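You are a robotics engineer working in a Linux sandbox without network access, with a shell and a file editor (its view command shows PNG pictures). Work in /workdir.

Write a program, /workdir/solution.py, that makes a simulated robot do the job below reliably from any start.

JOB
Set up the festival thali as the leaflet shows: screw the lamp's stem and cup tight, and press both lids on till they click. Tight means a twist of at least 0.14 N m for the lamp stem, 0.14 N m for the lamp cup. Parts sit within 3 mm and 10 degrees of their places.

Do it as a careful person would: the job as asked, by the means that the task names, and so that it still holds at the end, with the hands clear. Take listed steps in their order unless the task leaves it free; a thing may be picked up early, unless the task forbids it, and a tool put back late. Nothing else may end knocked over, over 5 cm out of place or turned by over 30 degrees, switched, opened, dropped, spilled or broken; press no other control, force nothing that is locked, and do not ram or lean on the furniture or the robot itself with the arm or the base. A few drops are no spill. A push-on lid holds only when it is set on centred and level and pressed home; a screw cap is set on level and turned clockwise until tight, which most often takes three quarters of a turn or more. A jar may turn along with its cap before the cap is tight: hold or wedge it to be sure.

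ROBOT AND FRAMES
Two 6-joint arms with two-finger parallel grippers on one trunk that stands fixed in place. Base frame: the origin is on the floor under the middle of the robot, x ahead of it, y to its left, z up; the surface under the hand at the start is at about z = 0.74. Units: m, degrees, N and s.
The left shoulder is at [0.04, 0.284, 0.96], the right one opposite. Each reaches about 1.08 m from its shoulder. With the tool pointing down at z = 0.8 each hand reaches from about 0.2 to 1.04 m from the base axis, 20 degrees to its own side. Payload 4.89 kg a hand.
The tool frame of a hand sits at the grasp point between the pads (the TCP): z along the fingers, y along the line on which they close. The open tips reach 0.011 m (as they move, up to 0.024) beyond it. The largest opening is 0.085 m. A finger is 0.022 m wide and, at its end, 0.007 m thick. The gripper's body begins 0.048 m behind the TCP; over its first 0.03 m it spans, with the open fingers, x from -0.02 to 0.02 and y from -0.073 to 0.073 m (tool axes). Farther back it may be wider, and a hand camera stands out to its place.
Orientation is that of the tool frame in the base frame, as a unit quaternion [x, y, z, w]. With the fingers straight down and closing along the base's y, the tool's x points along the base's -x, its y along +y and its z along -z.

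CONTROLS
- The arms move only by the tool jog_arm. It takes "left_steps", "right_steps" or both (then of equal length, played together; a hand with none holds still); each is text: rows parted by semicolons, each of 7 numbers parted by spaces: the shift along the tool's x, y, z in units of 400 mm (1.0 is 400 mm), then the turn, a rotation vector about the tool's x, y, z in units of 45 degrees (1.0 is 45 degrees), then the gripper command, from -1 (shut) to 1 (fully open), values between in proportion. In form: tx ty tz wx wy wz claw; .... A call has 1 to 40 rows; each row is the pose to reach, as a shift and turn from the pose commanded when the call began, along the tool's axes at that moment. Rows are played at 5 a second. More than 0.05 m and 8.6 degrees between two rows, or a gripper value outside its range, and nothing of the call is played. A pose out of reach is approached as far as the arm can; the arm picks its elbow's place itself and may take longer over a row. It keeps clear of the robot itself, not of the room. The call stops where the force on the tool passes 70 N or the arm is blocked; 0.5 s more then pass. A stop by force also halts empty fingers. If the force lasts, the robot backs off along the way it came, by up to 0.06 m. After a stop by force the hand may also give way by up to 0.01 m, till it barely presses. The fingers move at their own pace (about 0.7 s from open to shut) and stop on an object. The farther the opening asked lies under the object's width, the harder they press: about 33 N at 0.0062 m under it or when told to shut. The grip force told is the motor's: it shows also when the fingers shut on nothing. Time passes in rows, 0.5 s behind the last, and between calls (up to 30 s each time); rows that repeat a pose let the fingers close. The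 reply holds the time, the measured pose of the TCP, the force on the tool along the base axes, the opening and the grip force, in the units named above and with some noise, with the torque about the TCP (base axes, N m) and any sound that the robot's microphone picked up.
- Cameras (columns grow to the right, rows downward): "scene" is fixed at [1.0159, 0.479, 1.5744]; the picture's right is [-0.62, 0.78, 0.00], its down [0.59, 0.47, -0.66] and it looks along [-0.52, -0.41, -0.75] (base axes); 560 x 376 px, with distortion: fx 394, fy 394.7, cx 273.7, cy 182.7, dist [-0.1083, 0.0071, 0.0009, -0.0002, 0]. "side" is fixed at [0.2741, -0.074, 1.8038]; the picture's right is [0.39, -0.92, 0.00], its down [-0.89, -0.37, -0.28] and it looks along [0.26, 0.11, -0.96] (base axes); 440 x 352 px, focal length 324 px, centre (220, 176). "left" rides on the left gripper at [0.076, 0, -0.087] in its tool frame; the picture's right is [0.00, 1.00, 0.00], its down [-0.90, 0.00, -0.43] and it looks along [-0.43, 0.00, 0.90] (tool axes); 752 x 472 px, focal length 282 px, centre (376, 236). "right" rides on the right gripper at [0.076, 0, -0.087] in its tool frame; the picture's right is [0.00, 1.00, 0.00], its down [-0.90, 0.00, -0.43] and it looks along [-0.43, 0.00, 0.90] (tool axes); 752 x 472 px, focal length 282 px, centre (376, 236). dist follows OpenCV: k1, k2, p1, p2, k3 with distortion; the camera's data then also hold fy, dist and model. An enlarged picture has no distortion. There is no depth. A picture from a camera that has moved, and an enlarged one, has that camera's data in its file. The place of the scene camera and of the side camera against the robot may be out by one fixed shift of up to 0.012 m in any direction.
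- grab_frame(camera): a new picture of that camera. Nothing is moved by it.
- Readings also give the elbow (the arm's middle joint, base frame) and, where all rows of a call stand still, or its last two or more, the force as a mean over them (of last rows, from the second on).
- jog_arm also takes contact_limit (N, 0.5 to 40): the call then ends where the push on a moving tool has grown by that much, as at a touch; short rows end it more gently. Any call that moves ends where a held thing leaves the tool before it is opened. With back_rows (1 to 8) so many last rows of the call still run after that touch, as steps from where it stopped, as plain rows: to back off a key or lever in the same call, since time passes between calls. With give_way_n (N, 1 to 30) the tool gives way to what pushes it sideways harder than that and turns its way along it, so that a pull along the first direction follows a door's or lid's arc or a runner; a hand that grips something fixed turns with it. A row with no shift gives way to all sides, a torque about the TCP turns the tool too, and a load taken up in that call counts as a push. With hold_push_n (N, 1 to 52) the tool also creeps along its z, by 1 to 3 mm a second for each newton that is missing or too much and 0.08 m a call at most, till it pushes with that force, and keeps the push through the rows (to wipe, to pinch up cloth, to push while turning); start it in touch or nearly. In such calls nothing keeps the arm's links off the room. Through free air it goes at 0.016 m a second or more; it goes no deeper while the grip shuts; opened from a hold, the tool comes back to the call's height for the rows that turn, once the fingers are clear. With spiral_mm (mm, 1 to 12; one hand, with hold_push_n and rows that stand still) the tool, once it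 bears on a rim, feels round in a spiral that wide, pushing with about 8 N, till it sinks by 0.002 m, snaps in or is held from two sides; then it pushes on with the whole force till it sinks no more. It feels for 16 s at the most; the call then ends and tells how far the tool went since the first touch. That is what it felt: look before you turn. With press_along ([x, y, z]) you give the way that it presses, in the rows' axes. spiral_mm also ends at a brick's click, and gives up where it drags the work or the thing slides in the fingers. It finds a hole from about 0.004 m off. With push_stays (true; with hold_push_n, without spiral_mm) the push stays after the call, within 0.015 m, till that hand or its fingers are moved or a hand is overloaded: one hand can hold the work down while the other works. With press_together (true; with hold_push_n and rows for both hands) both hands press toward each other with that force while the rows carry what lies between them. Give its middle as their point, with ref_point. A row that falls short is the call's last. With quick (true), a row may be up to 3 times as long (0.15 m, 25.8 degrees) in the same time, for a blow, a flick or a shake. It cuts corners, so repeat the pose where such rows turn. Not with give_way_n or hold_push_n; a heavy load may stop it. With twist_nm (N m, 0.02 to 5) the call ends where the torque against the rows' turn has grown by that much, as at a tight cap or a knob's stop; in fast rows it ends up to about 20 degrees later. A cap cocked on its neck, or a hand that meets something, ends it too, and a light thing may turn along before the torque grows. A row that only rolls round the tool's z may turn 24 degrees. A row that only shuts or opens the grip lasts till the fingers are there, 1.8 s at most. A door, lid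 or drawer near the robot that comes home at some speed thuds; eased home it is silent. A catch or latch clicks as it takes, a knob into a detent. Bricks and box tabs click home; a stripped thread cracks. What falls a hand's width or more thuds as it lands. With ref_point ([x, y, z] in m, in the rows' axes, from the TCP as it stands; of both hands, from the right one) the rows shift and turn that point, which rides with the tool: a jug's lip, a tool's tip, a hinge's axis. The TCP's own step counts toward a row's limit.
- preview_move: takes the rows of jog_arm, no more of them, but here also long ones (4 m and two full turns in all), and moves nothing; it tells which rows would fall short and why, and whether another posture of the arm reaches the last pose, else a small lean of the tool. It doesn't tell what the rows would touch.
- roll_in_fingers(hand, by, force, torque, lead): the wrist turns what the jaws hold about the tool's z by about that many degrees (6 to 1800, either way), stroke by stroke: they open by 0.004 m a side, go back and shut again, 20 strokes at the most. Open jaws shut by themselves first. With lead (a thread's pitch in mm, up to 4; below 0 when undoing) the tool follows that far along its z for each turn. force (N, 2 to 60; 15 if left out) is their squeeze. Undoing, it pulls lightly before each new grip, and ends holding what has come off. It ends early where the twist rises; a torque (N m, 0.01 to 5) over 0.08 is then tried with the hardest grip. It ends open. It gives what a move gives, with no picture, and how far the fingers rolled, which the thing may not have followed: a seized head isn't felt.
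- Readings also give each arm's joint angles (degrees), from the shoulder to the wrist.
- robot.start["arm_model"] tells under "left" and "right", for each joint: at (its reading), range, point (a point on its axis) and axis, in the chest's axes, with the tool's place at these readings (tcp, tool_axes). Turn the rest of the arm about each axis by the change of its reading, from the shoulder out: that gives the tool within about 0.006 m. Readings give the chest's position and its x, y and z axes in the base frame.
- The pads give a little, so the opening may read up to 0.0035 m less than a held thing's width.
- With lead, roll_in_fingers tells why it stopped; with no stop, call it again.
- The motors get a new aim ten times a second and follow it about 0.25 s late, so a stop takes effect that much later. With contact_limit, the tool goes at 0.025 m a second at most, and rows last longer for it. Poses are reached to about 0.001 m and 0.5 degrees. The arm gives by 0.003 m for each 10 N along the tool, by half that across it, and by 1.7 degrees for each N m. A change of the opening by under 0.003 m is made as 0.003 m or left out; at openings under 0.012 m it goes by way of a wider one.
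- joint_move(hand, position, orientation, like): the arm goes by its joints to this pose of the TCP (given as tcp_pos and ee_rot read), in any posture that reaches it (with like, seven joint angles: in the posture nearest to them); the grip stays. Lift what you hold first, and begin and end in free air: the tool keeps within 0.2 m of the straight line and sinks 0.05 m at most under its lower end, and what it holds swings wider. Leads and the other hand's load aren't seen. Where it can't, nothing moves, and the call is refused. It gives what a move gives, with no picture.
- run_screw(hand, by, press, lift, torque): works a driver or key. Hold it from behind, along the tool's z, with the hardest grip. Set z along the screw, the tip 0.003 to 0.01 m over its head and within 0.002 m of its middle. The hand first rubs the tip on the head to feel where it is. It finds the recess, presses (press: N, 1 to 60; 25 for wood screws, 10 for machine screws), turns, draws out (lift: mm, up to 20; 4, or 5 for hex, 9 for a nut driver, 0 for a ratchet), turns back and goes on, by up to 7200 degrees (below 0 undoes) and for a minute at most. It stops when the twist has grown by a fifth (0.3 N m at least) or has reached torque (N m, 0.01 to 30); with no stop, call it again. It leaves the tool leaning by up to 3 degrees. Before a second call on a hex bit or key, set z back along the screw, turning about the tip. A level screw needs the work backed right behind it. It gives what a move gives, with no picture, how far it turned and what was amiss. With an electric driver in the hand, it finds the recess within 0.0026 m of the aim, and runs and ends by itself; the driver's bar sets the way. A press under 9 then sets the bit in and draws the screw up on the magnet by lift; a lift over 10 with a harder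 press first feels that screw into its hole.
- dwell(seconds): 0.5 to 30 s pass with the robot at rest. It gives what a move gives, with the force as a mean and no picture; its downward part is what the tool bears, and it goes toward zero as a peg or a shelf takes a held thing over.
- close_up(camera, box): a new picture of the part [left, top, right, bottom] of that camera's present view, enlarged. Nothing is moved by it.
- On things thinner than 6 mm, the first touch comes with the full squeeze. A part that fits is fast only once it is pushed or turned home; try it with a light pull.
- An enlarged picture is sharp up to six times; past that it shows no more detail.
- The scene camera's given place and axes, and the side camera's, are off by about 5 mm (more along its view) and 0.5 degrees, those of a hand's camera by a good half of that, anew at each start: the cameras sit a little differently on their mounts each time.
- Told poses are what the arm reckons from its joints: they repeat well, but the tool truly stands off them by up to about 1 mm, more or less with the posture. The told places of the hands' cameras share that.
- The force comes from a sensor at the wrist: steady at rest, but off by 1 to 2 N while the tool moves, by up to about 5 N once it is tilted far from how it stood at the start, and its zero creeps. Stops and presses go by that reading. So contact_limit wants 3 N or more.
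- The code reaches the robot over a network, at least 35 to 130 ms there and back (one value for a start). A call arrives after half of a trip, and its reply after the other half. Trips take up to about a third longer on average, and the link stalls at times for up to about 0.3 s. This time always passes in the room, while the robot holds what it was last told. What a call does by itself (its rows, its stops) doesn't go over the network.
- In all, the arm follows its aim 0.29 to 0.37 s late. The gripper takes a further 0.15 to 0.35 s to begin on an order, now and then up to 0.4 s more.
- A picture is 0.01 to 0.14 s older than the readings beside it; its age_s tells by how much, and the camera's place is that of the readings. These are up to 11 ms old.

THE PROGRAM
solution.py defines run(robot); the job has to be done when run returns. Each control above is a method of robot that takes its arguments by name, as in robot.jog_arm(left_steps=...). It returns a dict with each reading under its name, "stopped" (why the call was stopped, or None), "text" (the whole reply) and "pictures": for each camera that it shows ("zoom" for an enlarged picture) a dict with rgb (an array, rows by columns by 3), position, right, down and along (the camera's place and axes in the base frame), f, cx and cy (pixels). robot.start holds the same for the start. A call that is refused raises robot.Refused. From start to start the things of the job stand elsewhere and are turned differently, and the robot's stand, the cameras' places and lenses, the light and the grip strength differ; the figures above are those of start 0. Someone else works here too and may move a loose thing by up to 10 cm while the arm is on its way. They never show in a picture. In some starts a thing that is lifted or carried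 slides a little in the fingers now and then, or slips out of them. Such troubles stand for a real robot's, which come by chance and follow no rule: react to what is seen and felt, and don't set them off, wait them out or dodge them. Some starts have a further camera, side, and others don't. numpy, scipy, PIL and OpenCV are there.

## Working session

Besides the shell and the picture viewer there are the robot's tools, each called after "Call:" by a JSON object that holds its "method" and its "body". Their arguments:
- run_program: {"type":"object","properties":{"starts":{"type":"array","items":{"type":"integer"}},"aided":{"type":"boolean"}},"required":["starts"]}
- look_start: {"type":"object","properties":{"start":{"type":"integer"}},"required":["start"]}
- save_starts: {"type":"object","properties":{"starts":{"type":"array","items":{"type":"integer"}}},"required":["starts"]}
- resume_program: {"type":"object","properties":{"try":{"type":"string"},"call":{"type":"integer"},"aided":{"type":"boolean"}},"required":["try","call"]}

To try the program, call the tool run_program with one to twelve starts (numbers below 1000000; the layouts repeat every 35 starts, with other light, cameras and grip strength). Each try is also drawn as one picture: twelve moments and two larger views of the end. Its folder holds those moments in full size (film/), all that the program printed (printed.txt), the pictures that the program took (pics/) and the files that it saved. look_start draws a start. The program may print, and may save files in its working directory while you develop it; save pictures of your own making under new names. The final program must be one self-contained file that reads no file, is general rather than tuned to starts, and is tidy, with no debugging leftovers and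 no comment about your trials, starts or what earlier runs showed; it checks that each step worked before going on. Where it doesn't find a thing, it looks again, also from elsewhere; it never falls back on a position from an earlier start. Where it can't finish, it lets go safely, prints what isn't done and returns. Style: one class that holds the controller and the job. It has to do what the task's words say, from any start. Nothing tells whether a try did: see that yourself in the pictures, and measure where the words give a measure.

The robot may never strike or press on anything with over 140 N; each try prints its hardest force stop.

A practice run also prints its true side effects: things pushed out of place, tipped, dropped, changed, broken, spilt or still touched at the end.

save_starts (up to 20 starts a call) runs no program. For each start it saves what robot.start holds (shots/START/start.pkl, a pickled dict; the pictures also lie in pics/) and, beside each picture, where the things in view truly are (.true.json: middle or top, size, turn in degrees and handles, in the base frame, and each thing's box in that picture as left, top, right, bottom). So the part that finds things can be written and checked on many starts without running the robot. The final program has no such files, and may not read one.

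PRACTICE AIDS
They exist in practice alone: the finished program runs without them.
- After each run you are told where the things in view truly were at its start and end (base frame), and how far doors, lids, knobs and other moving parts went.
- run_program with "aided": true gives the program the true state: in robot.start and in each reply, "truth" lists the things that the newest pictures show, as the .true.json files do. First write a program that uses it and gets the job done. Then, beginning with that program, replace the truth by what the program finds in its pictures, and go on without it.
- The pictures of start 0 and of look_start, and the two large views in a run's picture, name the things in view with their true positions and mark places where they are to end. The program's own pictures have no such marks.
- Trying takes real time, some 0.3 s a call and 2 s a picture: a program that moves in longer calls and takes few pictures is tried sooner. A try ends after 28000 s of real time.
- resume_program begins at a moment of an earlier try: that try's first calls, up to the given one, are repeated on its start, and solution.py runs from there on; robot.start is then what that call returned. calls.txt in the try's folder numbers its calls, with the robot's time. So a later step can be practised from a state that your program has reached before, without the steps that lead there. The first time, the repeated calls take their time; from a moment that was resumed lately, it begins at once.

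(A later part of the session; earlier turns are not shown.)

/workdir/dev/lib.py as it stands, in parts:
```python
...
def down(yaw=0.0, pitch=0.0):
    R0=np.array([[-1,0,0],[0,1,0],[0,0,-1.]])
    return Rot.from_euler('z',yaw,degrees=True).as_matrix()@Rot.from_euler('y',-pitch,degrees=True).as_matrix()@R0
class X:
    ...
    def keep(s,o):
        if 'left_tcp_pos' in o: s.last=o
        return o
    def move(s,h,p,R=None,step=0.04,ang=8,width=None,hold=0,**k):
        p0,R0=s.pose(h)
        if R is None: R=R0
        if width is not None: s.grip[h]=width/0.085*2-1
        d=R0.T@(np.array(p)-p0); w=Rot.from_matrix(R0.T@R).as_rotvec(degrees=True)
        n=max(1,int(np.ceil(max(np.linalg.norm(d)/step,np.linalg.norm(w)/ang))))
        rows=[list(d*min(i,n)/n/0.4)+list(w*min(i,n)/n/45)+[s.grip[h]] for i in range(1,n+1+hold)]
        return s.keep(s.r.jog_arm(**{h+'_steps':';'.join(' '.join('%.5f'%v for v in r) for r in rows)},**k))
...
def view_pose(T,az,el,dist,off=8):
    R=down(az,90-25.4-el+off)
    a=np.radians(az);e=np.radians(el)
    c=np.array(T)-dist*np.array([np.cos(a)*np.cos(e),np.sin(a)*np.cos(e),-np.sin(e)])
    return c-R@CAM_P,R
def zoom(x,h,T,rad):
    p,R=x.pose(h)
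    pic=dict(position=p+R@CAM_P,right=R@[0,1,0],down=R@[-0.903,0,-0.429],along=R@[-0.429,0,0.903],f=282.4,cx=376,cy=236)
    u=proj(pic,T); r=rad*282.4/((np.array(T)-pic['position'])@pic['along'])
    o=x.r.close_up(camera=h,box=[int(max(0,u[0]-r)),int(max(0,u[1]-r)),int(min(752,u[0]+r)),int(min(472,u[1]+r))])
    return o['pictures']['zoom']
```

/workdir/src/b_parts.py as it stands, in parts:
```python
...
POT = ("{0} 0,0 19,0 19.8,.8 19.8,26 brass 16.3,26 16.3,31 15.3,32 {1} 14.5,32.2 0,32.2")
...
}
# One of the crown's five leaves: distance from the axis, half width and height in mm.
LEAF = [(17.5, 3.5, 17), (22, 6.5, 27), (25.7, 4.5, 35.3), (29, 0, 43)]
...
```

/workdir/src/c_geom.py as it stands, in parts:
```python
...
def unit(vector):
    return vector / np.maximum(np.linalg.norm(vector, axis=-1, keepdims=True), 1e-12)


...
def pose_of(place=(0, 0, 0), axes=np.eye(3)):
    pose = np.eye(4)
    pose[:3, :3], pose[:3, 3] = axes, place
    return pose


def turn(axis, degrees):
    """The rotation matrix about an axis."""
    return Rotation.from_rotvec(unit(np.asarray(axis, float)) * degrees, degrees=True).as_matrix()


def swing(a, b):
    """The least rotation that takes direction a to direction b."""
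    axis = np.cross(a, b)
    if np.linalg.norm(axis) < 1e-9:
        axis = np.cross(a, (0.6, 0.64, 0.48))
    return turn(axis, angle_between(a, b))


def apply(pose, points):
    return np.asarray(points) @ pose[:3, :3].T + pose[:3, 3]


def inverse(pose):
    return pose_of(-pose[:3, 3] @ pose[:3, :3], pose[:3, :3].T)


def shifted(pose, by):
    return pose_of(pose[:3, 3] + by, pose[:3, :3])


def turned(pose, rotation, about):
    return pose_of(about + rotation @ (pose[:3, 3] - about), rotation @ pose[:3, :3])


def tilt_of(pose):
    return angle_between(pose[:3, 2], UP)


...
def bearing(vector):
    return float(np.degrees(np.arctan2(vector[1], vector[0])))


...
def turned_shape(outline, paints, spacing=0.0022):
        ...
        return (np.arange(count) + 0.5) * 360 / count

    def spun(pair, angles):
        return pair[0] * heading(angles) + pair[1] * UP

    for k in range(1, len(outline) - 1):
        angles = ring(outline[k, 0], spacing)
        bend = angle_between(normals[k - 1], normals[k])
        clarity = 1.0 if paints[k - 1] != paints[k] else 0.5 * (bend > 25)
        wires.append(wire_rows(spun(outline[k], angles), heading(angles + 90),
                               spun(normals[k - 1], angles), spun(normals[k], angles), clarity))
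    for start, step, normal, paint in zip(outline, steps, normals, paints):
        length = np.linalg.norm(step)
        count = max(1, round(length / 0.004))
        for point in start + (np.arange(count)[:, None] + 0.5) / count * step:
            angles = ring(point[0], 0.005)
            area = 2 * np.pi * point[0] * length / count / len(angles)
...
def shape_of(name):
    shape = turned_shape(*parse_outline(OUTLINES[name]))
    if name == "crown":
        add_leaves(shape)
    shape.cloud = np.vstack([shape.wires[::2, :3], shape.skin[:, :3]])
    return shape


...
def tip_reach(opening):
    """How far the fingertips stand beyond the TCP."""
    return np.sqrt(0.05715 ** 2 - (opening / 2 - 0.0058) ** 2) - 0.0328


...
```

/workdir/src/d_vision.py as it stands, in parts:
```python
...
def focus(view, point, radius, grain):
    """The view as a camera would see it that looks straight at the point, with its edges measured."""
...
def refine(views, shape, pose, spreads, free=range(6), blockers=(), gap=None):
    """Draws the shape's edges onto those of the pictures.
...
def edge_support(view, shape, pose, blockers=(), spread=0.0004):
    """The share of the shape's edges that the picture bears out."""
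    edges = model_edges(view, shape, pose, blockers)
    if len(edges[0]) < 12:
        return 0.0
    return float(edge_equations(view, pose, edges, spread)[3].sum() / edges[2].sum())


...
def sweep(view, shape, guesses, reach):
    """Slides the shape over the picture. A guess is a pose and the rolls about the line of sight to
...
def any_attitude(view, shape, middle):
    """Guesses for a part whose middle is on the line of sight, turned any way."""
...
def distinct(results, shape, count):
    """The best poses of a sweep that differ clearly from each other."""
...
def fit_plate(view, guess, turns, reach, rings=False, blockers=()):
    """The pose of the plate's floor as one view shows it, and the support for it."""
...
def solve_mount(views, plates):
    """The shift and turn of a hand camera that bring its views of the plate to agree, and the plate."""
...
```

View /tmp/m.png

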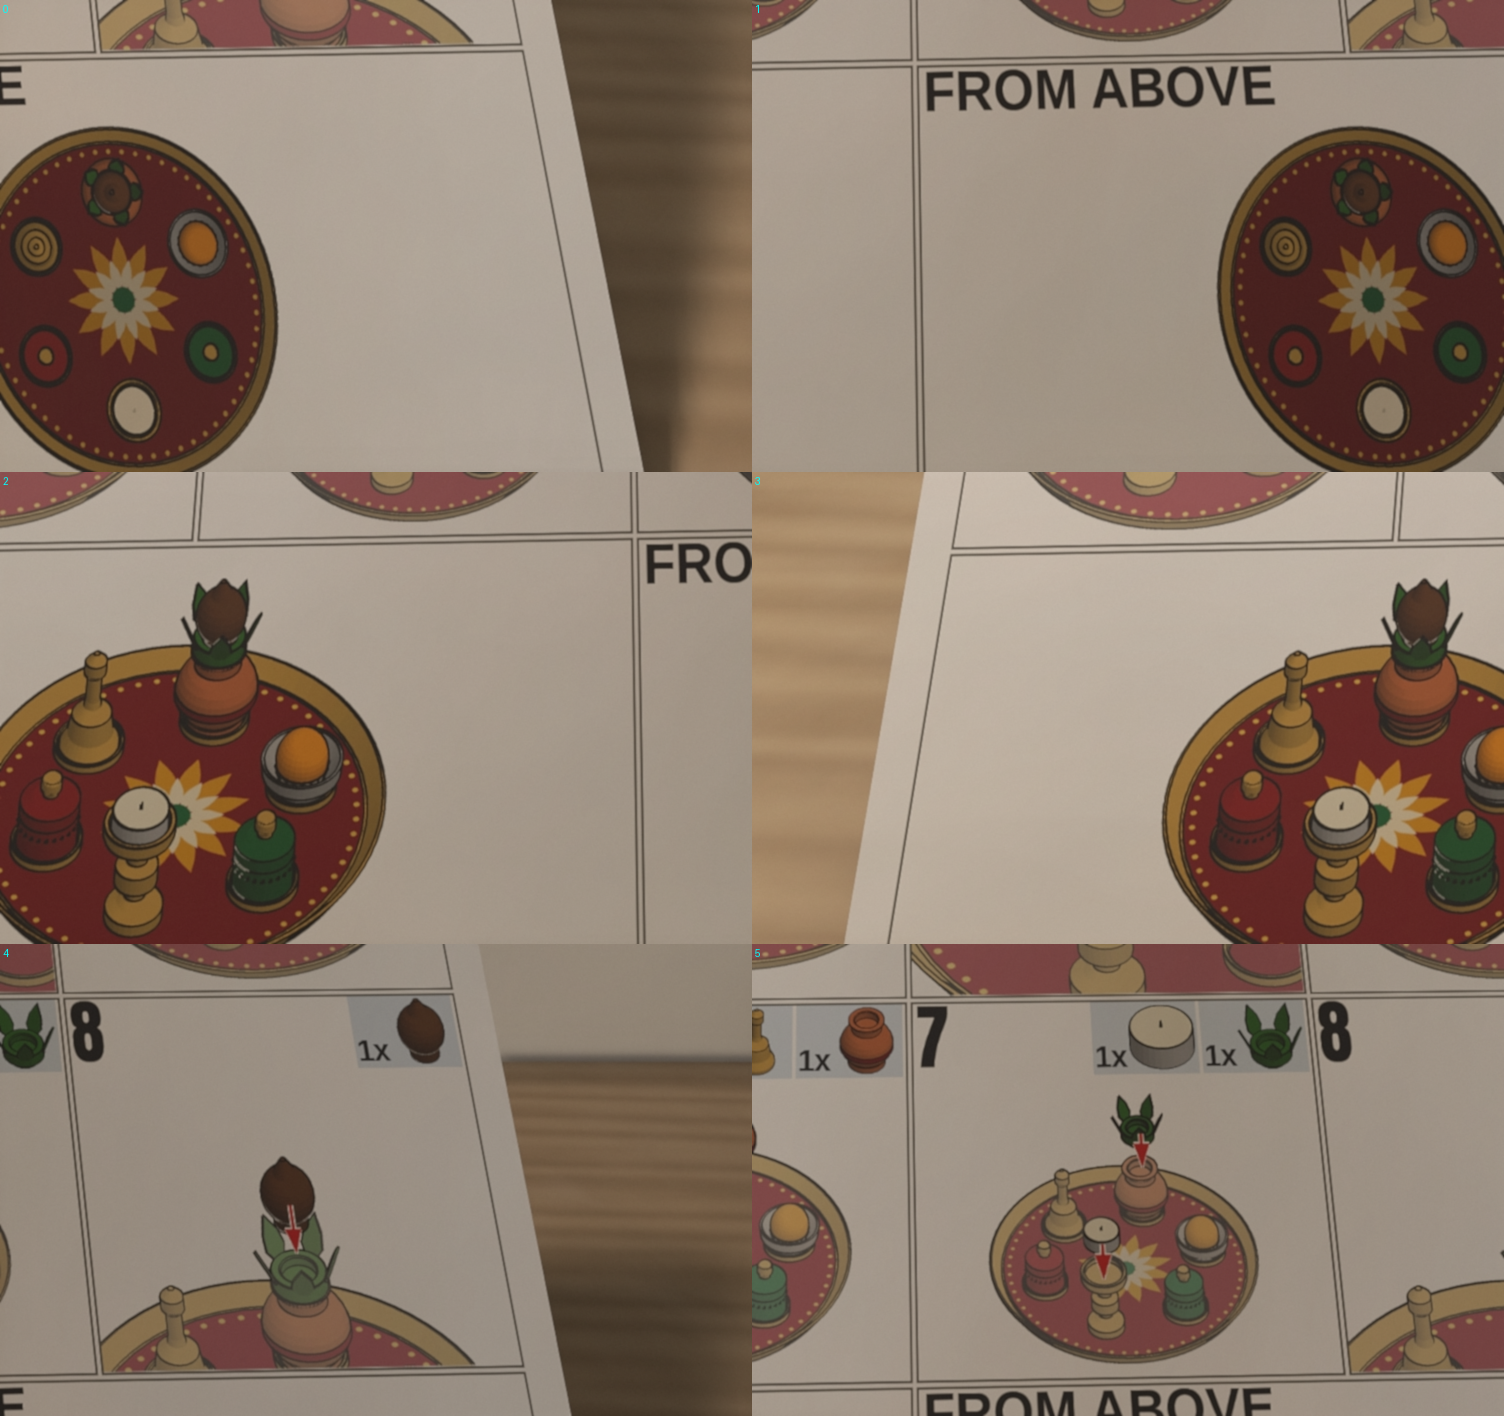

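```bash
cd /workdir && python - <<'E'
import re
s=open('src/b_parts.py').read()
a=s.index('POT = '); b=s.index('# One of the crown')
new='''POT = "{0} 0,0 19,0 19.8,.9 19.8,26 brass 16.4,26 16.4,30.8 15.4,32.1 {1} 14.4,32.1 0,32.1"
LID = ("{0} 0,7 16.7,7 16.7,.9 17.8,0 19.9,0 19.9,8.8 10.7,13.2 brass 5.2,13.2 5.2,17 6.8,17.9 6.8,24.5 "
       "5.6,26 0,26")
OUTLINES = {
    "stem": "brass 0,9 3.3,9 3.3,0 18.9,0 18.9,8.1 7,15.8 7,22.2 13.9,26.1 13.9,38.3 7,42.2 7,48.3 "
            "11,52.2 2.8,52.2 2.8,60 0,60",
    "cup": "brass 0,9 3.2,9 3.2,0 11.9,0 14.4,3.2 22.9,9.1 23.8,12.1 23.8,18.3 23.5,19.1 20.5,19.1 "
           "19.6,17.9 19.6,13.1 0,13.1",
    "bowl": "steel 0,0 19.8,0 19.8,6.9 26.3,12.2 27.5,22.4 25.3,22.4 15.5,4.3 0,4.3",
    "rice pot": POT.format("green", "white"),
    "powder pot": POT.format("red", "powder"),
    "laddoo": "paper 0,0 13.4,0 18.2,13 orange 17.1,13 17.7,18.6 17,23 15.2,27.2 12.5,30.8 8.8,33.6 "
              "4.6,35.4 0,36",
    "rice lid": LID.format("green"),
    "powder lid": LID.format("red"),
    "bell": "brass 0,0 19.8,0 19.8,5.3 15.3,13.9 13.4,27.7 5.8,34.9 4.9,40 4.9,60 7.5,62.9 7.5,69.5 "
            "2,75.8 0,75.8",
    "urn": "copper 0,0 19.6,0 19.6,7.9 23.4,12.4 25.9,17.1 red 28.1,21.6 copper 28.1,27.7 26.6,32.3 "
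           "24.4,37.3 20.7,42 15.9,45.8 15.9,53 19,57 19,57.7 13.3,57.7 12.5,48.1 0,48.1",
    "tea light": "steel 0,0 18.9,0 white 18.9,15.7 0,15.7",
    "crown": "leaf 0,0 11.9,0 11.9,8.5 17.7,8.5 17.7,19 11.3,19 11.3,10.1 0,10.1",
    "coconut": "brown 0,0 10.7,0 10.7,9.1 14.1,12.8 16.2,17.4 17.2,21.9 17.3,26.5 16.4,30.9 14.6,35.1 "
               "12,38.8 8.4,42.4 5.9,45.2 2,52.9 0,52.9",
}
'''
open('src/b_parts.py','w').write(s[:a]+new+s[b:])
s=open('src/c_geom.py').read().replace('0.5 * (bend > 25)','0.5 * (bend > 40)')
open('src/c_geom.py','w').write(s)
E
cat > dev/mk.py <<'E'
import sys,glob
s=''.join(open(f).read() for f in sorted(glob.glob('/workdir/src/[a-d]_*.py')))
s+='\n'+open('/workdir/dev/lib.py').read()+'\n'+open('/workdir/dev/xlib.py').read()+'\n'+open(sys.argv[1]).read()
open('/workdir/solution.py','w').write(s)
E
cat > dev/xlib.py <<'E'
_a=np.radians(25.45)
MOUNT=pose_of([.0768,0,-.0861],np.array([[0,1,0],[-np.cos(_a),0,-np.sin(_a)],[-np.sin(_a),0,np.cos(_a)]]).T)
np.set_printoptions(precision=2,suppress=True,linewidth=200)
def mkview(x,h,p):
    R=Rotation.from_matrix(np.stack([p['right'],p['down'],p['along']],1)).as_matrix()
    cam=pose_of(p['position'],R)
    return SimpleNamespace(rgb=p['rgb'].astype(np.float32),f=p['f'],centre=np.array([p['cx']-.5,p['cy']-.5]),camera=cam@x.corr[h],tool=pose_of(*x.pose(h)),opening=x.last[h+'_gripper_width'])
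def look(x,h,c,r): return mkview(x,h,zoom(x,h,c,r))
def calibrate(x,h,C):
    x.corr[h]=np.eye(4); vs=[]
    for az,el in ((0,88),(70,60),(-70,60)):
        p,R=view_pose(C,az,el,0.30,17); x.move(h,p,R,step=.048,ang=8.4,hold=2); vs.append(look(x,h,C,.13))
    c=np.array([C[0],C[1],.753])
    fits=[fit_plate(v,pose_of(c),np.arange(-2,3,1.),.012,True) for v in vs]
    x.corr[h],plate,rms=solve_mount(vs,[f[0] for f in fits]); return plate
def locate(v,n,c,count=6):
    sh=shape_of(n)
    co=focus(v,c,.058,.0006); fi=focus(v,c,.058,.0003)
    ps=distinct(sweep(co,sh,any_attitude(co,sh,c),.008),sh,count)
    ps=[refine([co],sh,p,(.0015,.001,.0007)) for p in ps]
    p=max(ps,key=lambda p:edge_support(co,sh,p,spread=.0006))
    p=refine([fi],sh,p,(.0007,.0004,.0004))
    return p,edge_support(fi,sh,p)
def track(v,n,pose,free=range(6)):
    sh=shape_of(n); c=apply(pose,sh.middle)
    co=focus(v,c,.05,.0005); fi=focus(v,c,.05,.00025)
    pose=sweep(co,sh,[(pose,[0])],.006)[0][1]
    pose=refine([co],sh,pose,(.001,.0007),free); pose=refine([fi],sh,pose,(.0005,.0003),free)
    return pose,edge_support(fi,sh,pose)
def go(x,h,T,**k): return x.move(h,T[:3,3],T[:3,:3],**k)
def tool(x,h): return pose_of(*x.pose(h))
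def say(tag,o,h):
    t=o['text']; 
    print(tag,np.array(o[h+'_tcp_pos'])*1e3,'F',np.array(o[h+'_wrist_force']),'T',o[h+'_ft_torque'],'w',o[h+'_gripper_width'],o[h+'_finger_force'],'j7',o[h+'_joint angles'][6],'|',o['stopped'])
E
cat > dev/t1.py <<'E'
def run(robot):
    x=X(robot); x.corr={}; h='left'
    T={t['name']:t for t in robot.start['truth']}; C=np.array(T['thali plate']['centre'])
    x.move('right',[0.42,-0.40,1.08],down(0),step=.048)
    plate=calibrate(x,h,C); print('plate',plate[:3,3]*1e3)
    c=np.array(T['lamp stem']['centre'])
    x.move(h,[c[0],c[1],.87],down(0),hold=2)
    P,s=locate(look(x,h,c,.052),'stem',c); print('stem',P[:3,3]*1e3,P[:3,2],s)
    a=P[:3,2]; y=unit(np.cross(a,UP)); n=np.cross(y,a)
    z=-unit(a+n)
    if np.cross(y,z)[2]<0: y=-y
    G=pose_of(apply(P,[0,0,.032]),np.column_stack([np.cross(y,z),y,z]))
    G=shifted(G,-z*.012)
    go(x,h,shifted(G,[0,0,.1]),width=.05,hold=1); go(x,h,shifted(G,-z*.04),hold=1)
    say('down',go(x,h,G,contact_limit=6),h)
    say('shut',go(x,h,G,width=.015,hold=5),h)
    go(x,h,shifted(G,[0,0,.06]),hold=2)
    held=inverse(G)@P; v=look(x,h,tool(x,h)[:3,3]+z*.01,.05); Q,s=track(v,'stem',v.tool@held); held2=inverse(v.tool)@Q
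    print('held',held[:3,3]*1e3,held[:3,2],held2[:3,3]*1e3,held2[:3,2],s)
    spot=np.array([C[0]-.05,C[1]+.2,.749])
    R=swing(Q[:3,2],UP)@v.tool[:3,:3]; R=turn(UP,-bearing(R[:,2])-20)@R
    D=pose_of(spot-R@held2[:3,3],R)
    go(x,h,shifted(D,[0,0,.06]),hold=1); go(x,h,shifted(D,[0,0,.006]),hold=1)
    say('set',go(x,h,shifted(D,[0,0,-.003]),step=.001,contact_limit=4),h); print(D[:3,3]*1e3)
    go(x,h,tool(x,h),width=.05,hold=4); go(x,h,shifted(tool(x,h),-R[:,2]*.06))
    x.move(h,spot+[0,0,.12],down(0),hold=2)
    P,s=track(look(x,h,spot+[0,0,.03],.052),'stem',pose_of(spot)); print('stood',P[:3,3]*1e3,P[:3,2],s)
    G=pose_of(P[:3,3]+[0,0,.023+tip_reach(.028)],down(0))
    go(x,h,shifted(G,[0,0,.05]),hold=1); go(x,h,G,hold=1,step=.02); say('shut',go(x,h,G,width=.015,hold=5),h)
    go(x,h,shifted(G,[0,0,.05]),hold=2)
    held=inverse(G)@P; v=look(x,h,apply(tool(x,h)@held,[0,0,.03]),.05); Q,s=track(v,'stem',v.tool@held); held2=inverse(v.tool)@Q
    print('held',held[:3,3]*1e3,held[:3,2],held2[:3,3]*1e3,held2[:3,2],s)
    S=apply(plate,[-.086,0,0]); D=pose_of(S-down(0)@held[:3,3],down(0))
    go(x,h,shifted(D,[0,0,.05]),hold=2)
    pl,s=fit_plate(look(x,h,C,.14),plate,[0],.003,blockers=[(shape_of('stem'),tool(x,h)@held)]); print('plate near',pl[:3,3]*1e3,bearing(pl[:3,0]),tilt_of(pl),s)
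    go(x,h,shifted(D,[0,0,.014]),hold=2); go(x,h,shifted(D,[0,0,.014]),hold=1); print(D[:3,3]*1e3)
    o=go(x,h,shifted(D,[0,0,-.002]),step=.001,contact_limit=5); say('touch',o,h); print(o['text'])
    o=robot.grab_frame(camera=h)
    o=x.keep(robot.roll_in_fingers(hand=h,by=900,force=30,torque=0.2,lead=1)); say('roll',o,h); print(o['text'])
    x.move(h,tool(x,h)[:3,3]+[0,0,.08],width=.06,hold=1)
    o=robot.grab_frame(camera=h)
    print([t for t in o['truth'] if t['name'] in('lamp stem','thali plate')])
E
python dev/mk.py dev/t1.py
```

```text
(no output)
```

Call:
{"method": "run_program", "body": {"starts": [21], "aided": true}}

```text
start 21: the program ran to its end; ended at 120 s after 36 calls; force stops 0; side effects: none; picture: runs/008_start21/film.png
truly, at the start (base frame, m): tea light middle [0.52, -0.074, 0.757], turned 26.0 degrees; powder pot middle [0.673, -0.23, 0.765], turned -67.0 degrees; rice pot middle [0.793, 0.31, 0.765], turned -45.0 degrees; copper urn middle [0.747, -0.264, 0.778], turned 164.0 degrees; leaf crown middle [0.7, 0.376, 0.771], turned 150.0 degrees; model coconut middle [0.825, -0.134, 0.775], turned -99.0 degrees; hand bell middle [0.748, -0.12, 0.787], turned -133.0 degrees; sweet bowl middle [0.75, 0.492, 0.76], turned 58.0 degrees; laddoo sweet middle [0.584, -0.349, 0.758], turned -6.0 degrees; lamp stem middle [0.586, 0.394, 0.764], turned -113.0 degrees; lamp cup middle [0.718, 0.601, 0.75], turned 68.0 degrees; powder pot lid middle [0.825, 0.469, 0.762], turned -96.0 degrees; rice pot lid middle [0.651, -0.144, 0.762], turned -160.0 degrees; thali plate middle [0.685, 0.12, 0.757], turned -90.0 degrees; green project board middle [0.675, 0.12, 0.744], turned -90.0 degrees
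truly, at the end (base frame, m): tea light middle [0.52, -0.074, 0.757], turned 26.0 degrees; powder pot middle [0.673, -0.23, 0.765], turned -67.0 degrees; rice pot middle [0.793, 0.31, 0.765], turned -45.0 degrees; copper urn middle [0.747, -0.264, 0.778], turned 164.0 degrees; leaf crown middle [0.7, 0.376, 0.771], turned 150.0 degrees; model coconut middle [0.825, -0.134, 0.775], turned -99.0 degrees; hand bell middle [0.748, -0.12, 0.787], turned -133.0 degrees; sweet bowl middle [0.75, 0.492, 0.76], turned 58.0 degrees; laddoo sweet middle [0.584, -0.349, 0.758], turned -6.0 degrees; lamp stem middle [0.599, 0.121, 0.786], turned -21.0 degrees; lamp cup middle [0.718, 0.601, 0.75], turned 68.0 degrees; powder pot lid middle [0.825, 0.469, 0.762], turned -96.0 degrees; rice pot lid middle [0.651, -0.144, 0.762], turned -160.0 degrees; thali plate middle [0.685, 0.121, 0.757], turned -90.0 degrees; green project board middle [0.675, 0.12, 0.744], turned -90.0 degrees; thali leaflet middle [1.018, 0.069, 0.873], turned -108.0 degrees
4.53] -0.20791121509069374 0.33213752725259243 0.7964503136205571
[599.06 120.47 801.32]
touch [599.1 121.2 804.9] F [-0.2 -0.1  0. ] T [0.03, -0.03, 0.01] w 0.0281 43.9 j7 16.6 | stopped in row 14 (left hand): the force on the tool changed by as much as was asked; the commanded pose now lies on the row's line, as far along as the tool got
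clock: 53.5
left_tcp_pos: [0.5991, 0.1212, 0.8049]
left_ee_rot: [-0.001, 1.0, 0.0, -0.002]
left_wrist_force: [-0.2, -0.1, 0.0]
left_ft_torque: [0.03, -0.03, 0.01]
left_gripper_width: 0.0281
left_finger_force: 43.9
left_joint angles: [16.4, 31.6, 0.0, 102.9, 134.3, 90.0, 16.6]
left_elbow: [0.2707, 0.3499, 1.322]
right_tcp_pos: [0.4199, -0.4001, 1.0797]
right_ee_rot: [0.0, 1.0, 0.0, 0.0]
right_wrist_force: [-0.1, -0.2, 0.6]
right_ft_torque: [0.02, -0.04, 0.0]
right_gripper_width: 0.0852
right_finger_force: 0.1
right_joint angles: [-18.7, -21.5, 0.0, 116.5, 94.9, 90.0, -18.7]
right_elbow: [-0.0862, -0.363, 1.3549]
left joints allow a turn about the tool's z of: [190.0, -150.0]
chest position: [-0.0, -0.0001, 0.9599]
chest axes: [[1.0, 0.0, 0.0], [0.0, 1.0, 0.0], [0.0, 0.0, 1.0]]
stopped in row 14 (left hand): the force on the tool changed by as much as was asked; the commanded pose now lies on the row's line, as far along as the tool got
roll [599.1 121.5 802.8] F [-0.2 -0.2 -0.1] T [0.03, -0.04, 0.01] w 0.0415 0.0 j7 16.0 | None
clock: 118.7
left_tcp_pos: [0.5991, 0.1215, 0.8028]
left_ee_rot: [0.004, 1.0, -0.001, 0.004]
left_wrist_force: [-0.2, -0.2, -0.1]
left_mean force: [-0.1, -0.07, -0.21]
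left_ft_torque: [0.03, -0.04, 0.01]
left_gripper_width: 0.0415
left_finger_force: 0.0
left_joint angles: [16.4, 31.7, 0.0, 103.4, 135.5, 90.0, 16.0]
left_elbow: [0.272, 0.3501, 1.3221]
right_tcp_pos: [0.4199, -0.4001, 1.0797]
right_ee_rot: [0.0, 1.0, 0.0, 0.0]
right_wrist_force: [0.2, 0.0, 0.6]
right_mean force: [0.16, 0.03, 0.64]
right_ft_torque: [-0.04, 0.01, 0.0]
right_gripper_width: 0.0852
right_finger_force: 0.0
right_joint angles: [-18.7, -21.5, 0.0, 116.5, 94.9, 90.0, -18.7]
right_elbow: [-0.0862, -0.363, 1.3549]
chest position: [-0.0, -0.0001, 0.9599]
chest axes: [[1.0, 0.0, 0.0], [0.0, 1.0, 0.0], [0.0, 0.0, 1.0]]
fingers rolled: 900.0
strokes: 7
[{'name': 'lamp stem', 'centre': [0.599, 0.121, 0.786], 'size': [0.038, 0.038, 0.06], 'yaw': -21.0, 'tilt': 0, 'foot_top_z': [0.756, 0.816]}, {'name': 'thali plate', 'centre': [0.685, 0.121, 0.757], 'size': [0.28, 0.28, 0.016], 'yaw': -90.0, 'tilt': 0, 'foot_top_z': [0.749, 0.765]}]
```

```bash
cd /workdir && head -c 1500 runs/008_start21/printed.txt; cut -c1-200 runs/008_start21/calls.txt | tail -12
```

```text
plate [685.06 120.15 754.56]
stem [598.57 421.35 768.1 ] [-0.39 -0.91 -0.17] 0.8495541487895768
down [582.2 383.3 770.1] F [0.7 0.8 2.5] T [-0.26, -0.18, -0.13] w 0.0504 1.0 j7 -111.8 | None
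shut [582.1 382.2 771.7] F [-0.4 -0.9  8.6] T [-0.26, -0.15, -0.14] w 0.0281 43.5 j7 -111.7 | None
held [22.63  0.   34.63] [-0.71  0.   -0.71] [22.22 -0.95 37.89] [-0.71  0.03 -0.7 ] 0.8427520161357975
set [624.7 323.8 791. ] F [ 0.8 -0.7  1.6] T [0.09, 0.12, -0.06] w 0.0281 44.0 j7 -27.4 | stopped in row 9 (left hand): the force on the tool changed by as much as was asked; the commanded pose now lies on the row's line, as far along as the tool got
[624.37 324.05 791.43]
stood [634.26 320.29 749.65] [-0.01  0.    1.  ] 0.8068937981766159
shut [634.4 320.5 796.3] F [-0.2  0.3 -0.2] T [-0.01, -0.01, 0.01] w 0.0281 43.6 j7 -3.3 | None
held [ 0.    0.   46.76] [ 0.01  0.   -1.  ] [-0.23 -0.35 47.37] [ 0.01  0.   -1.  ] 0.8092105842002267
plate near [684.91 119.55 754.53] -0.20791121509069374 0.33213752725259243 0.7964503136205571
[599.06 120.47 801.32]
touch [599.1 121.2 804.9] F [-0.2 -0.1  0. ] T [0.03, -0.03, 0.01] w 0.0281 43.9 j7 16.6 | stopped in row 14 (left hand): the force on the tool changed by as much as was asked; the commanded pose now lies on the row's line, as far along as the tool got
clock: 53.5
left_tcp_pos: [0.5991, 0.1212, 0.8049]
left_ee_rot: [-0.001, 1.0, 0.0, -0.002]
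left_wrist_force: [-0.2, -0.1, 0.0]
left_ft_torque: [0.03, -0.03, 0.01]
left_gripper_width: 0.0281
left25 43.9 s jog_arm
26 45.3 s jog_arm
27 45.4 s close_up
28 47.6 s jog_arm
29 47.7 s close_up
30 49.0 s jog_arm
31 50.1 s jog_arm
32 53.5 s jog_arm
33 53.5 s grab_frame
34 118.7 s roll_in_fingers
35 119.9 s jog_arm
36 119.9 s grab_frame
```

View /workdir/runs/008_start21/film.png

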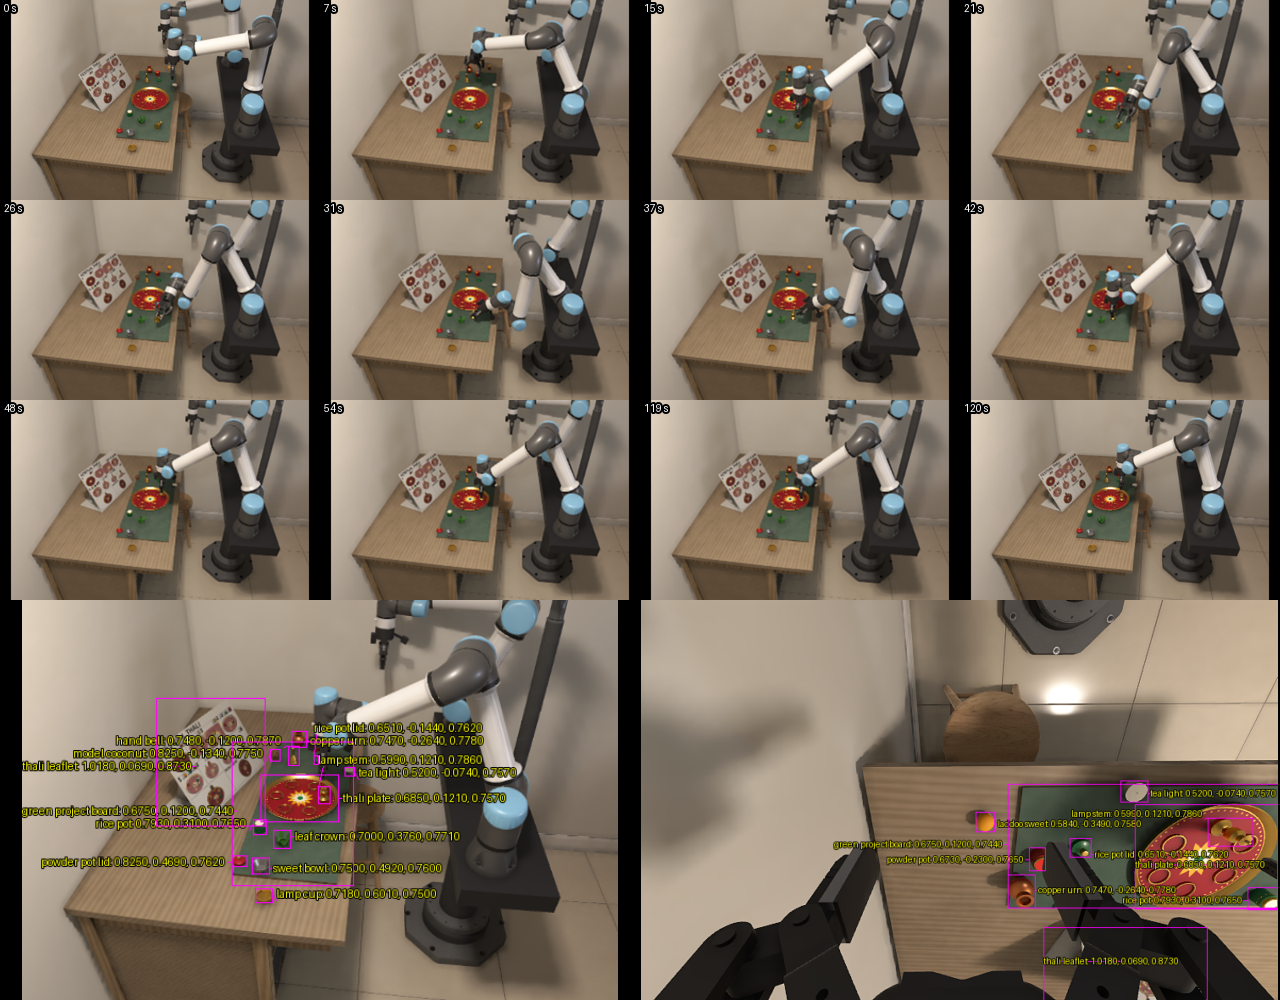

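```bash
cd /workdir && cat > dev/t2.py <<'E'
def tail(o): return o['text'].split('chest axes')[1].split('\n',1)[1:]
def run(robot):
    x=X(robot); x.corr={'left':np.eye(4)}; h='left'
    for i in range(3):
        o=x.keep(robot.roll_in_fingers(hand=h,by=720,force=30,torque=0.2,lead=1)); say('roll',o,h); print(tail(o),o['clock'],[k for k in o if 'left' not in k and 'right' not in k])
        g=robot.grab_frame(camera=h); print([(t['centre'],t['yaw']) for t in g['truth'] if t['name'] in('lamp stem','thali plate')])
        if o['stopped']: break
    say('shut',go(x,h,tool(x,h),width=.015,hold=5),h)
    for k in range(8):
        T=tool(x,h); o=go(x,h,turned(T,turn(T[:3,2],1.5),T[:3,3]),hold=2); say('tw',o,h)
        g=robot.grab_frame(camera=h); print([(t['centre'],t['yaw']) for t in g['truth'] if t['name'] in('lamp stem','thali plate')],tail(o))
        if abs(o['left_ft_torque'][2])>.3: break
E
python dev/mk.py dev/t2.py
```

```text
(no output)
```

Call:
{"method": "resume_program", "body": {"try": "runs/008_start21", "call": 34, "aided": true}}

```text
start 21: the program ran to its end; ended at 169 s after 15 calls; force stops 0; side effects: thali stem is still touched; picture: runs/009_start21/film.png
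truly, at the start (base frame, m): tea light middle [0.52, -0.074, 0.757], turned 26.0 degrees; powder pot middle [0.673, -0.23, 0.765], turned -67.0 degrees; rice pot middle [0.793, 0.31, 0.765], turned -45.0 degrees; copper urn middle [0.747, -0.264, 0.778], turned 164.0 degrees; leaf crown middle [0.7, 0.376, 0.771], turned 150.0 degrees; model coconut middle [0.825, -0.134, 0.775], turned -99.0 degrees; hand bell middle [0.748, -0.12, 0.787], turned -133.0 degrees; sweet bowl middle [0.75, 0.492, 0.76], turned 58.0 degrees; laddoo sweet middle [0.584, -0.349, 0.758], turned -6.0 degrees; lamp stem middle [0.586, 0.394, 0.764], turned -113.0 degrees; lamp cup middle [0.718, 0.601, 0.75], turned 68.0 degrees; powder pot lid middle [0.825, 0.469, 0.762], turned -96.0 degrees; rice pot lid middle [0.651, -0.144, 0.762], turned -160.0 degrees; thali plate middle [0.685, 0.12, 0.757], turned -90.0 degrees; green project board middle [0.675, 0.12, 0.744], turned -90.0 degrees
truly, at the end (base frame, m): tea light middle [0.52, -0.074, 0.757], turned 26.0 degrees; powder pot middle [0.673, -0.23, 0.765], turned -67.0 degrees; rice pot middle [0.793, 0.31, 0.765], turned -45.0 degrees; copper urn middle [0.747, -0.264, 0.778], turned 164.0 degrees; leaf crown middle [0.7, 0.376, 0.771], turned 150.0 degrees; model coconut middle [0.825, -0.134, 0.775], turned -99.0 degrees; hand bell middle [0.748, -0.12, 0.787], turned -133.0 degrees; sweet bowl middle [0.75, 0.492, 0.76], turned 58.0 degrees; laddoo sweet middle [0.584, -0.349, 0.758], turned -6.0 degrees; lamp stem middle [0.599, 0.122, 0.784], turned 159.0 degrees; lamp cup middle [0.718, 0.601, 0.75], turned 68.0 degrees; powder pot lid middle [0.825, 0.469, 0.762], turned -96.0 degrees; rice pot lid middle [0.651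, -0.144, 0.762], turned -160.0 degrees; green project board middle [0.675, 0.12, 0.744], turned -90.0 degrees; thali plate middle [0.685, 0.121, 0.757], turned -90.0 degrees; thali leaflet middle [1.018, 0.069, 0.873], turned -108.0 degrees
roll [598.7 121.5 801.1] F [-0.6  0.  -0.5] T [0.01, -0.11, 0.03] w 0.0415 0.0 j7 -95.6 | the twist at the wrist rose to the torque asked for
['fingers rolled: 477.0\nstrokes: 5\nstopped: the twist at the wrist rose to the torque asked for'] 159.2 ['stopped', 'text', 'clock', 'chest position', 'chest axes', 'fingers rolled', 'strokes', 'truth', 'pictures']
[([0.599, 0.122, 0.784], 167.0), ([0.685, 0.121, 0.757], -90.0)]
shut [598.7 121.5 801.1] F [-0.3  0.1 -0.3] T [0.02, -0.06, 0.03] w 0.0276 43.4 j7 -95.6 | None
tw [598.7 121.5 801.1] F [-0.2  0.2 -0.3] T [-0.04, -0.05, 0.26] w 0.0276 43.8 j7 -96.6 | None
[([0.599, 0.122, 0.784], 166.0), ([0.685, 0.121, 0.757], -90.0)] []
tw [598.7 121.5 801.1] F [-0.1  0.4  0.3] T [-0.06, -0.03, 0.26] w 0.0276 44.4 j7 -98.2 | None
[([0.599, 0.122, 0.784], 164.0), ([0.685, 0.121, 0.757], -90.0)] []
tw [598.7 121.5 801.1] F [0.2 0.2 0. ] T [-0.03, 0.01, 0.24] w 0.0276 44.2 j7 -99.5 | None
[([0.599, 0.122, 0.784], 163.0), ([0.685, 0.121, 0.757], -90.0)] []
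tw [598.7 121.5 801.1] F [ 0.6 -0.3 -0.3] T [0.04, 0.05, 0.24] w 0.0276 44.0 j7 -101.3 | None
[([0.599, 0.122, 0.784], 161.0), ([0.685, 0.121, 0.757], -90.0)] []
tw [598.7 121.5 801.1] F [ 0.6  0.  -0.3] T [-0.01, 0.06, 0.26] w 0.0276 44.1 j7 -102.7 | None
[([0.599, 0.122, 0.784], 160.0), ([0.685, 0.121, 0.757], -90.0)] []
tw [598.7 121.5 801.1] F [ 0.9  0.2 -0.5] T [-0.03, 0.1, 0.43] w 0.0276 43.7 j7 -103.8 | None
[([0.599, 0.122, 0.784], 159.0), ([0.685, 0.121, 0.757], -90.0)] []
```

```bash
cd /workdir && cat >> dev/xlib.py <<'E'
def tail(o): return o['text'].split('chest axes')[1].split('\n',1)[1:]
def spin(x,h,deg,dz=0,step=20,hold=1,**k):
    n=int(np.ceil(abs(deg)/step))
    rows=[[0,0,dz*min(i,n)/n/.4,0,0,deg*min(i,n)/n/45,x.grip[h]] for i in range(1,n+1+hold)]
    return x.keep(x.r.jog_arm(**{h+'_steps':';'.join(' '.join('%.5f'%v for v in r) for r in rows)},**k))
def tr(robot,*names):
    g=robot.grab_frame(camera='scene'); return [(t['name'],t['centre'],t['yaw'],t['tilt']) for t in g['truth'] if t['name'] in names]
E
cat > dev/t2.py <<'E'
def run(robot):
    x=X(robot); x.corr={'left':np.eye(4)}; h='left'
    x.grip[h]=.0415/.085*2-1
    spin(x,h,-140)
    go(x,h,tool(x,h),width=.015,hold=5)
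    o=spin(x,h,320,dz=.0009,twist_nm=.1); say('a',o,h)
    go(x,h,tool(x,h),width=.0415,hold=3); spin(x,h,-320); go(x,h,tool(x,h),width=.015,hold=5)
    o=spin(x,h,120,dz=.0003,twist_nm=.1); say('a',o,h)
    a=440
    for k in range(45):
        o=spin(x,h,6 if k<10 else 3,hold=3); a+=6 if k<10 else 3
        print(a,o['left_joint angles'][6],o['left_ft_torque'][2],o['left_wrist_force'],tail(o),tr(robot,'lamp stem','thali plate') if k%6==0 or o['left_ft_torque'][2]>.3 else '')
        if o['left_ft_torque'][2]>1.5: break
E
python dev/mk.py dev/t2.py
```

```text
(no output)
```

Call:
{"method": "resume_program", "body": {"try": "runs/008_start21", "call": 34, "aided": true}}

```text
start 21: the program ran to its end; ended at 205 s after 76 calls; force stops 0; side effects: thali stem is still touched; picture: runs/010_start21/film.png
truly, at the start (base frame, m): tea light middle [0.52, -0.074, 0.757], turned 26.0 degrees; powder pot middle [0.673, -0.23, 0.765], turned -67.0 degrees; rice pot middle [0.793, 0.31, 0.765], turned -45.0 degrees; copper urn middle [0.747, -0.264, 0.778], turned 164.0 degrees; leaf crown middle [0.7, 0.376, 0.771], turned 150.0 degrees; model coconut middle [0.825, -0.134, 0.775], turned -99.0 degrees; hand bell middle [0.748, -0.12, 0.787], turned -133.0 degrees; sweet bowl middle [0.75, 0.492, 0.76], turned 58.0 degrees; laddoo sweet middle [0.584, -0.349, 0.758], turned -6.0 degrees; lamp stem middle [0.586, 0.394, 0.764], turned -113.0 degrees; lamp cup middle [0.718, 0.601, 0.75], turned 68.0 degrees; powder pot lid middle [0.825, 0.469, 0.762], turned -96.0 degrees; rice pot lid middle [0.651, -0.144, 0.762], turned -160.0 degrees; thali plate middle [0.685, 0.12, 0.757], turned -90.0 degrees; green project board middle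 [0.675, 0.12, 0.744], turned -90.0 degrees
truly, at the end (base frame, m): tea light middle [0.52, -0.074, 0.757], turned 26.0 degrees; powder pot middle [0.673, -0.23, 0.765], turned -67.0 degrees; rice pot middle [0.793, 0.31, 0.765], turned -45.0 degrees; copper urn middle [0.747, -0.264, 0.778], turned 164.0 degrees; leaf crown middle [0.701, 0.376, 0.771], turned 150.0 degrees; model coconut middle [0.825, -0.134, 0.775], turned -99.0 degrees; hand bell middle [0.748, -0.12, 0.787], turned -133.0 degrees; sweet bowl middle [0.75, 0.492, 0.76], turned 58.0 degrees; laddoo sweet middle [0.584, -0.349, 0.758], turned -6.0 degrees; lamp stem middle [0.601, 0.123, 0.785], turned 112.0 degrees; lamp cup middle [0.718, 0.601, 0.75], turned 68.0 degrees; powder pot lid middle [0.825, 0.469, 0.762], turned -96.0 degrees; rice pot lid middle [0.651, -0.144, 0.762], turned -160.0 degrees; green project board middle [0.675, 0.12, 0.744], turned -90.0 degrees; thali plate middle [0.66, 0.06, 0.758], turned -137.0 degrees; thali leaflet middle [1.018, 0.069, 0.873], turned -108.0 degrees
21, 0.758], -91.0, 0)]
548 -71.3 0.41 [0.1, 2.3, -0.4] [] [('lamp stem', [0.6, 0.123, 0.785], 158.0, 0), ('thali plate', [0.685, 0.12, 0.758], -92.0, 0)]
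551 -74.4 0.32 [1.3, 1.2, 0.0] [] [('lamp stem', [0.599, 0.123, 0.784], 156.0, 0), ('thali plate', [0.685, 0.118, 0.757], -93.0, 0)]
554 -77.1 0.35 [0.2, 1.4, -0.5] [] [('lamp stem', [0.6, 0.123, 0.785], 153.0, 0), ('thali plate', [0.685, 0.114, 0.757], -96.0, 0)]
557 -80.1 0.33 [1.0, 1.9, -0.4] [] [('lamp stem', [0.6, 0.123, 0.785], 151.0, 0), ('thali plate', [0.685, 0.11, 0.757], -99.0, 0)]
560 -83.1 0.31 [0.5, 1.7, -0.3] [] [('lamp stem', [0.6, 0.122, 0.785], 148.0, 0), ('thali plate', [0.684, 0.105, 0.757], -101.0, 0)]
563 -86.1 0.39 [1.5, 1.5, -0.2] [] [('lamp stem', [0.599, 0.123, 0.785], 145.0, 0), ('thali plate', [0.682, 0.101, 0.757], -104.0, 0)]
566 -89.3 0.32 [0.4, 1.2, -0.2] [] [('lamp stem', [0.6, 0.122, 0.785], 142.0, 0), ('thali plate', [0.682, 0.097, 0.758], -108.0, 0)]
569 -92.3 0.34 [0.5, 1.5, 0.5] [] [('lamp stem', [0.6, 0.123, 0.785], 139.0, 0), ('thali plate', [0.68, 0.093, 0.758], -110.0, 0)]
572 -95.4 0.35 [0.9, 2.4, 0.0] [] [('lamp stem', [0.6, 0.123, 0.785], 136.0, 0), ('thali plate', [0.679, 0.089, 0.758], -113.0, 0)]
575 -98.5 0.31 [0.6, 1.1, 0.0] [] [('lamp stem', [0.6, 0.122, 0.785], 133.0, 0), ('thali plate', [0.677, 0.085, 0.757], -116.0, 0)]
578 -101.2 0.33 [1.0, 1.3, 0.0] [] [('lamp stem', [0.6, 0.123, 0.785], 131.0, 0), ('thali plate', [0.676, 0.082, 0.757], -119.0, 0)]
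581 -104.2 0.38 [1.5, 1.2, -1.0] [] [('lamp stem', [0.6, 0.122, 0.785], 128.0, 0), ('thali plate', [0.673, 0.077, 0.757], -122.0, 0)]
584 -107.2 0.4 [0.5, 1.9, -0.4] [] [('lamp stem', [0.601, 0.123, 0.785], 126.0, 0), ('thali plate', [0.672, 0.075, 0.757], -124.0, 0)]
587 -110.5 0.24 [-1.0, 2.3, -0.3] [] 
590 -113.0 0.36 [1.1, 1.0, -0.5] [] [('lamp stem', [0.601, 0.123, 0.785], 121.0, 0), ('thali plate', [0.668, 0.069, 0.757], -129.0, 0)]
593 -116.1 0.35 [2.0, 0.6, 0.1] [] [('lamp stem', [0.601, 0.123, 0.785], 118.0, 0), ('thali plate', [0.665, 0.066, 0.757], -132.0, 0)]
596 -119.3 0.34 [1.0, 0.8, -0.4] [] [('lamp stem', [0.601, 0.123, 0.785], 115.0, 0), ('thali plate', [0.663, 0.063, 0.757], -134.0, 0)]
599 -122.3 0.33 [0.5, 1.6, -0.3] [] [('lamp stem', [0.601, 0.123, 0.785], 114.0, 0), ('thali plate', [0.661, 0.061, 0.757], -136.0, 0)]
602 -125.1 0.33 [1.7, 1.2, -0.4] [] [('lamp stem', [0.601, 0.123, 0.785], 113.0, 0), ('thali plate', [0.66, 0.06, 0.758], -137.0, 0)]
605 -128.3 0.25 [0.4, 0.8, -0.1] []
```

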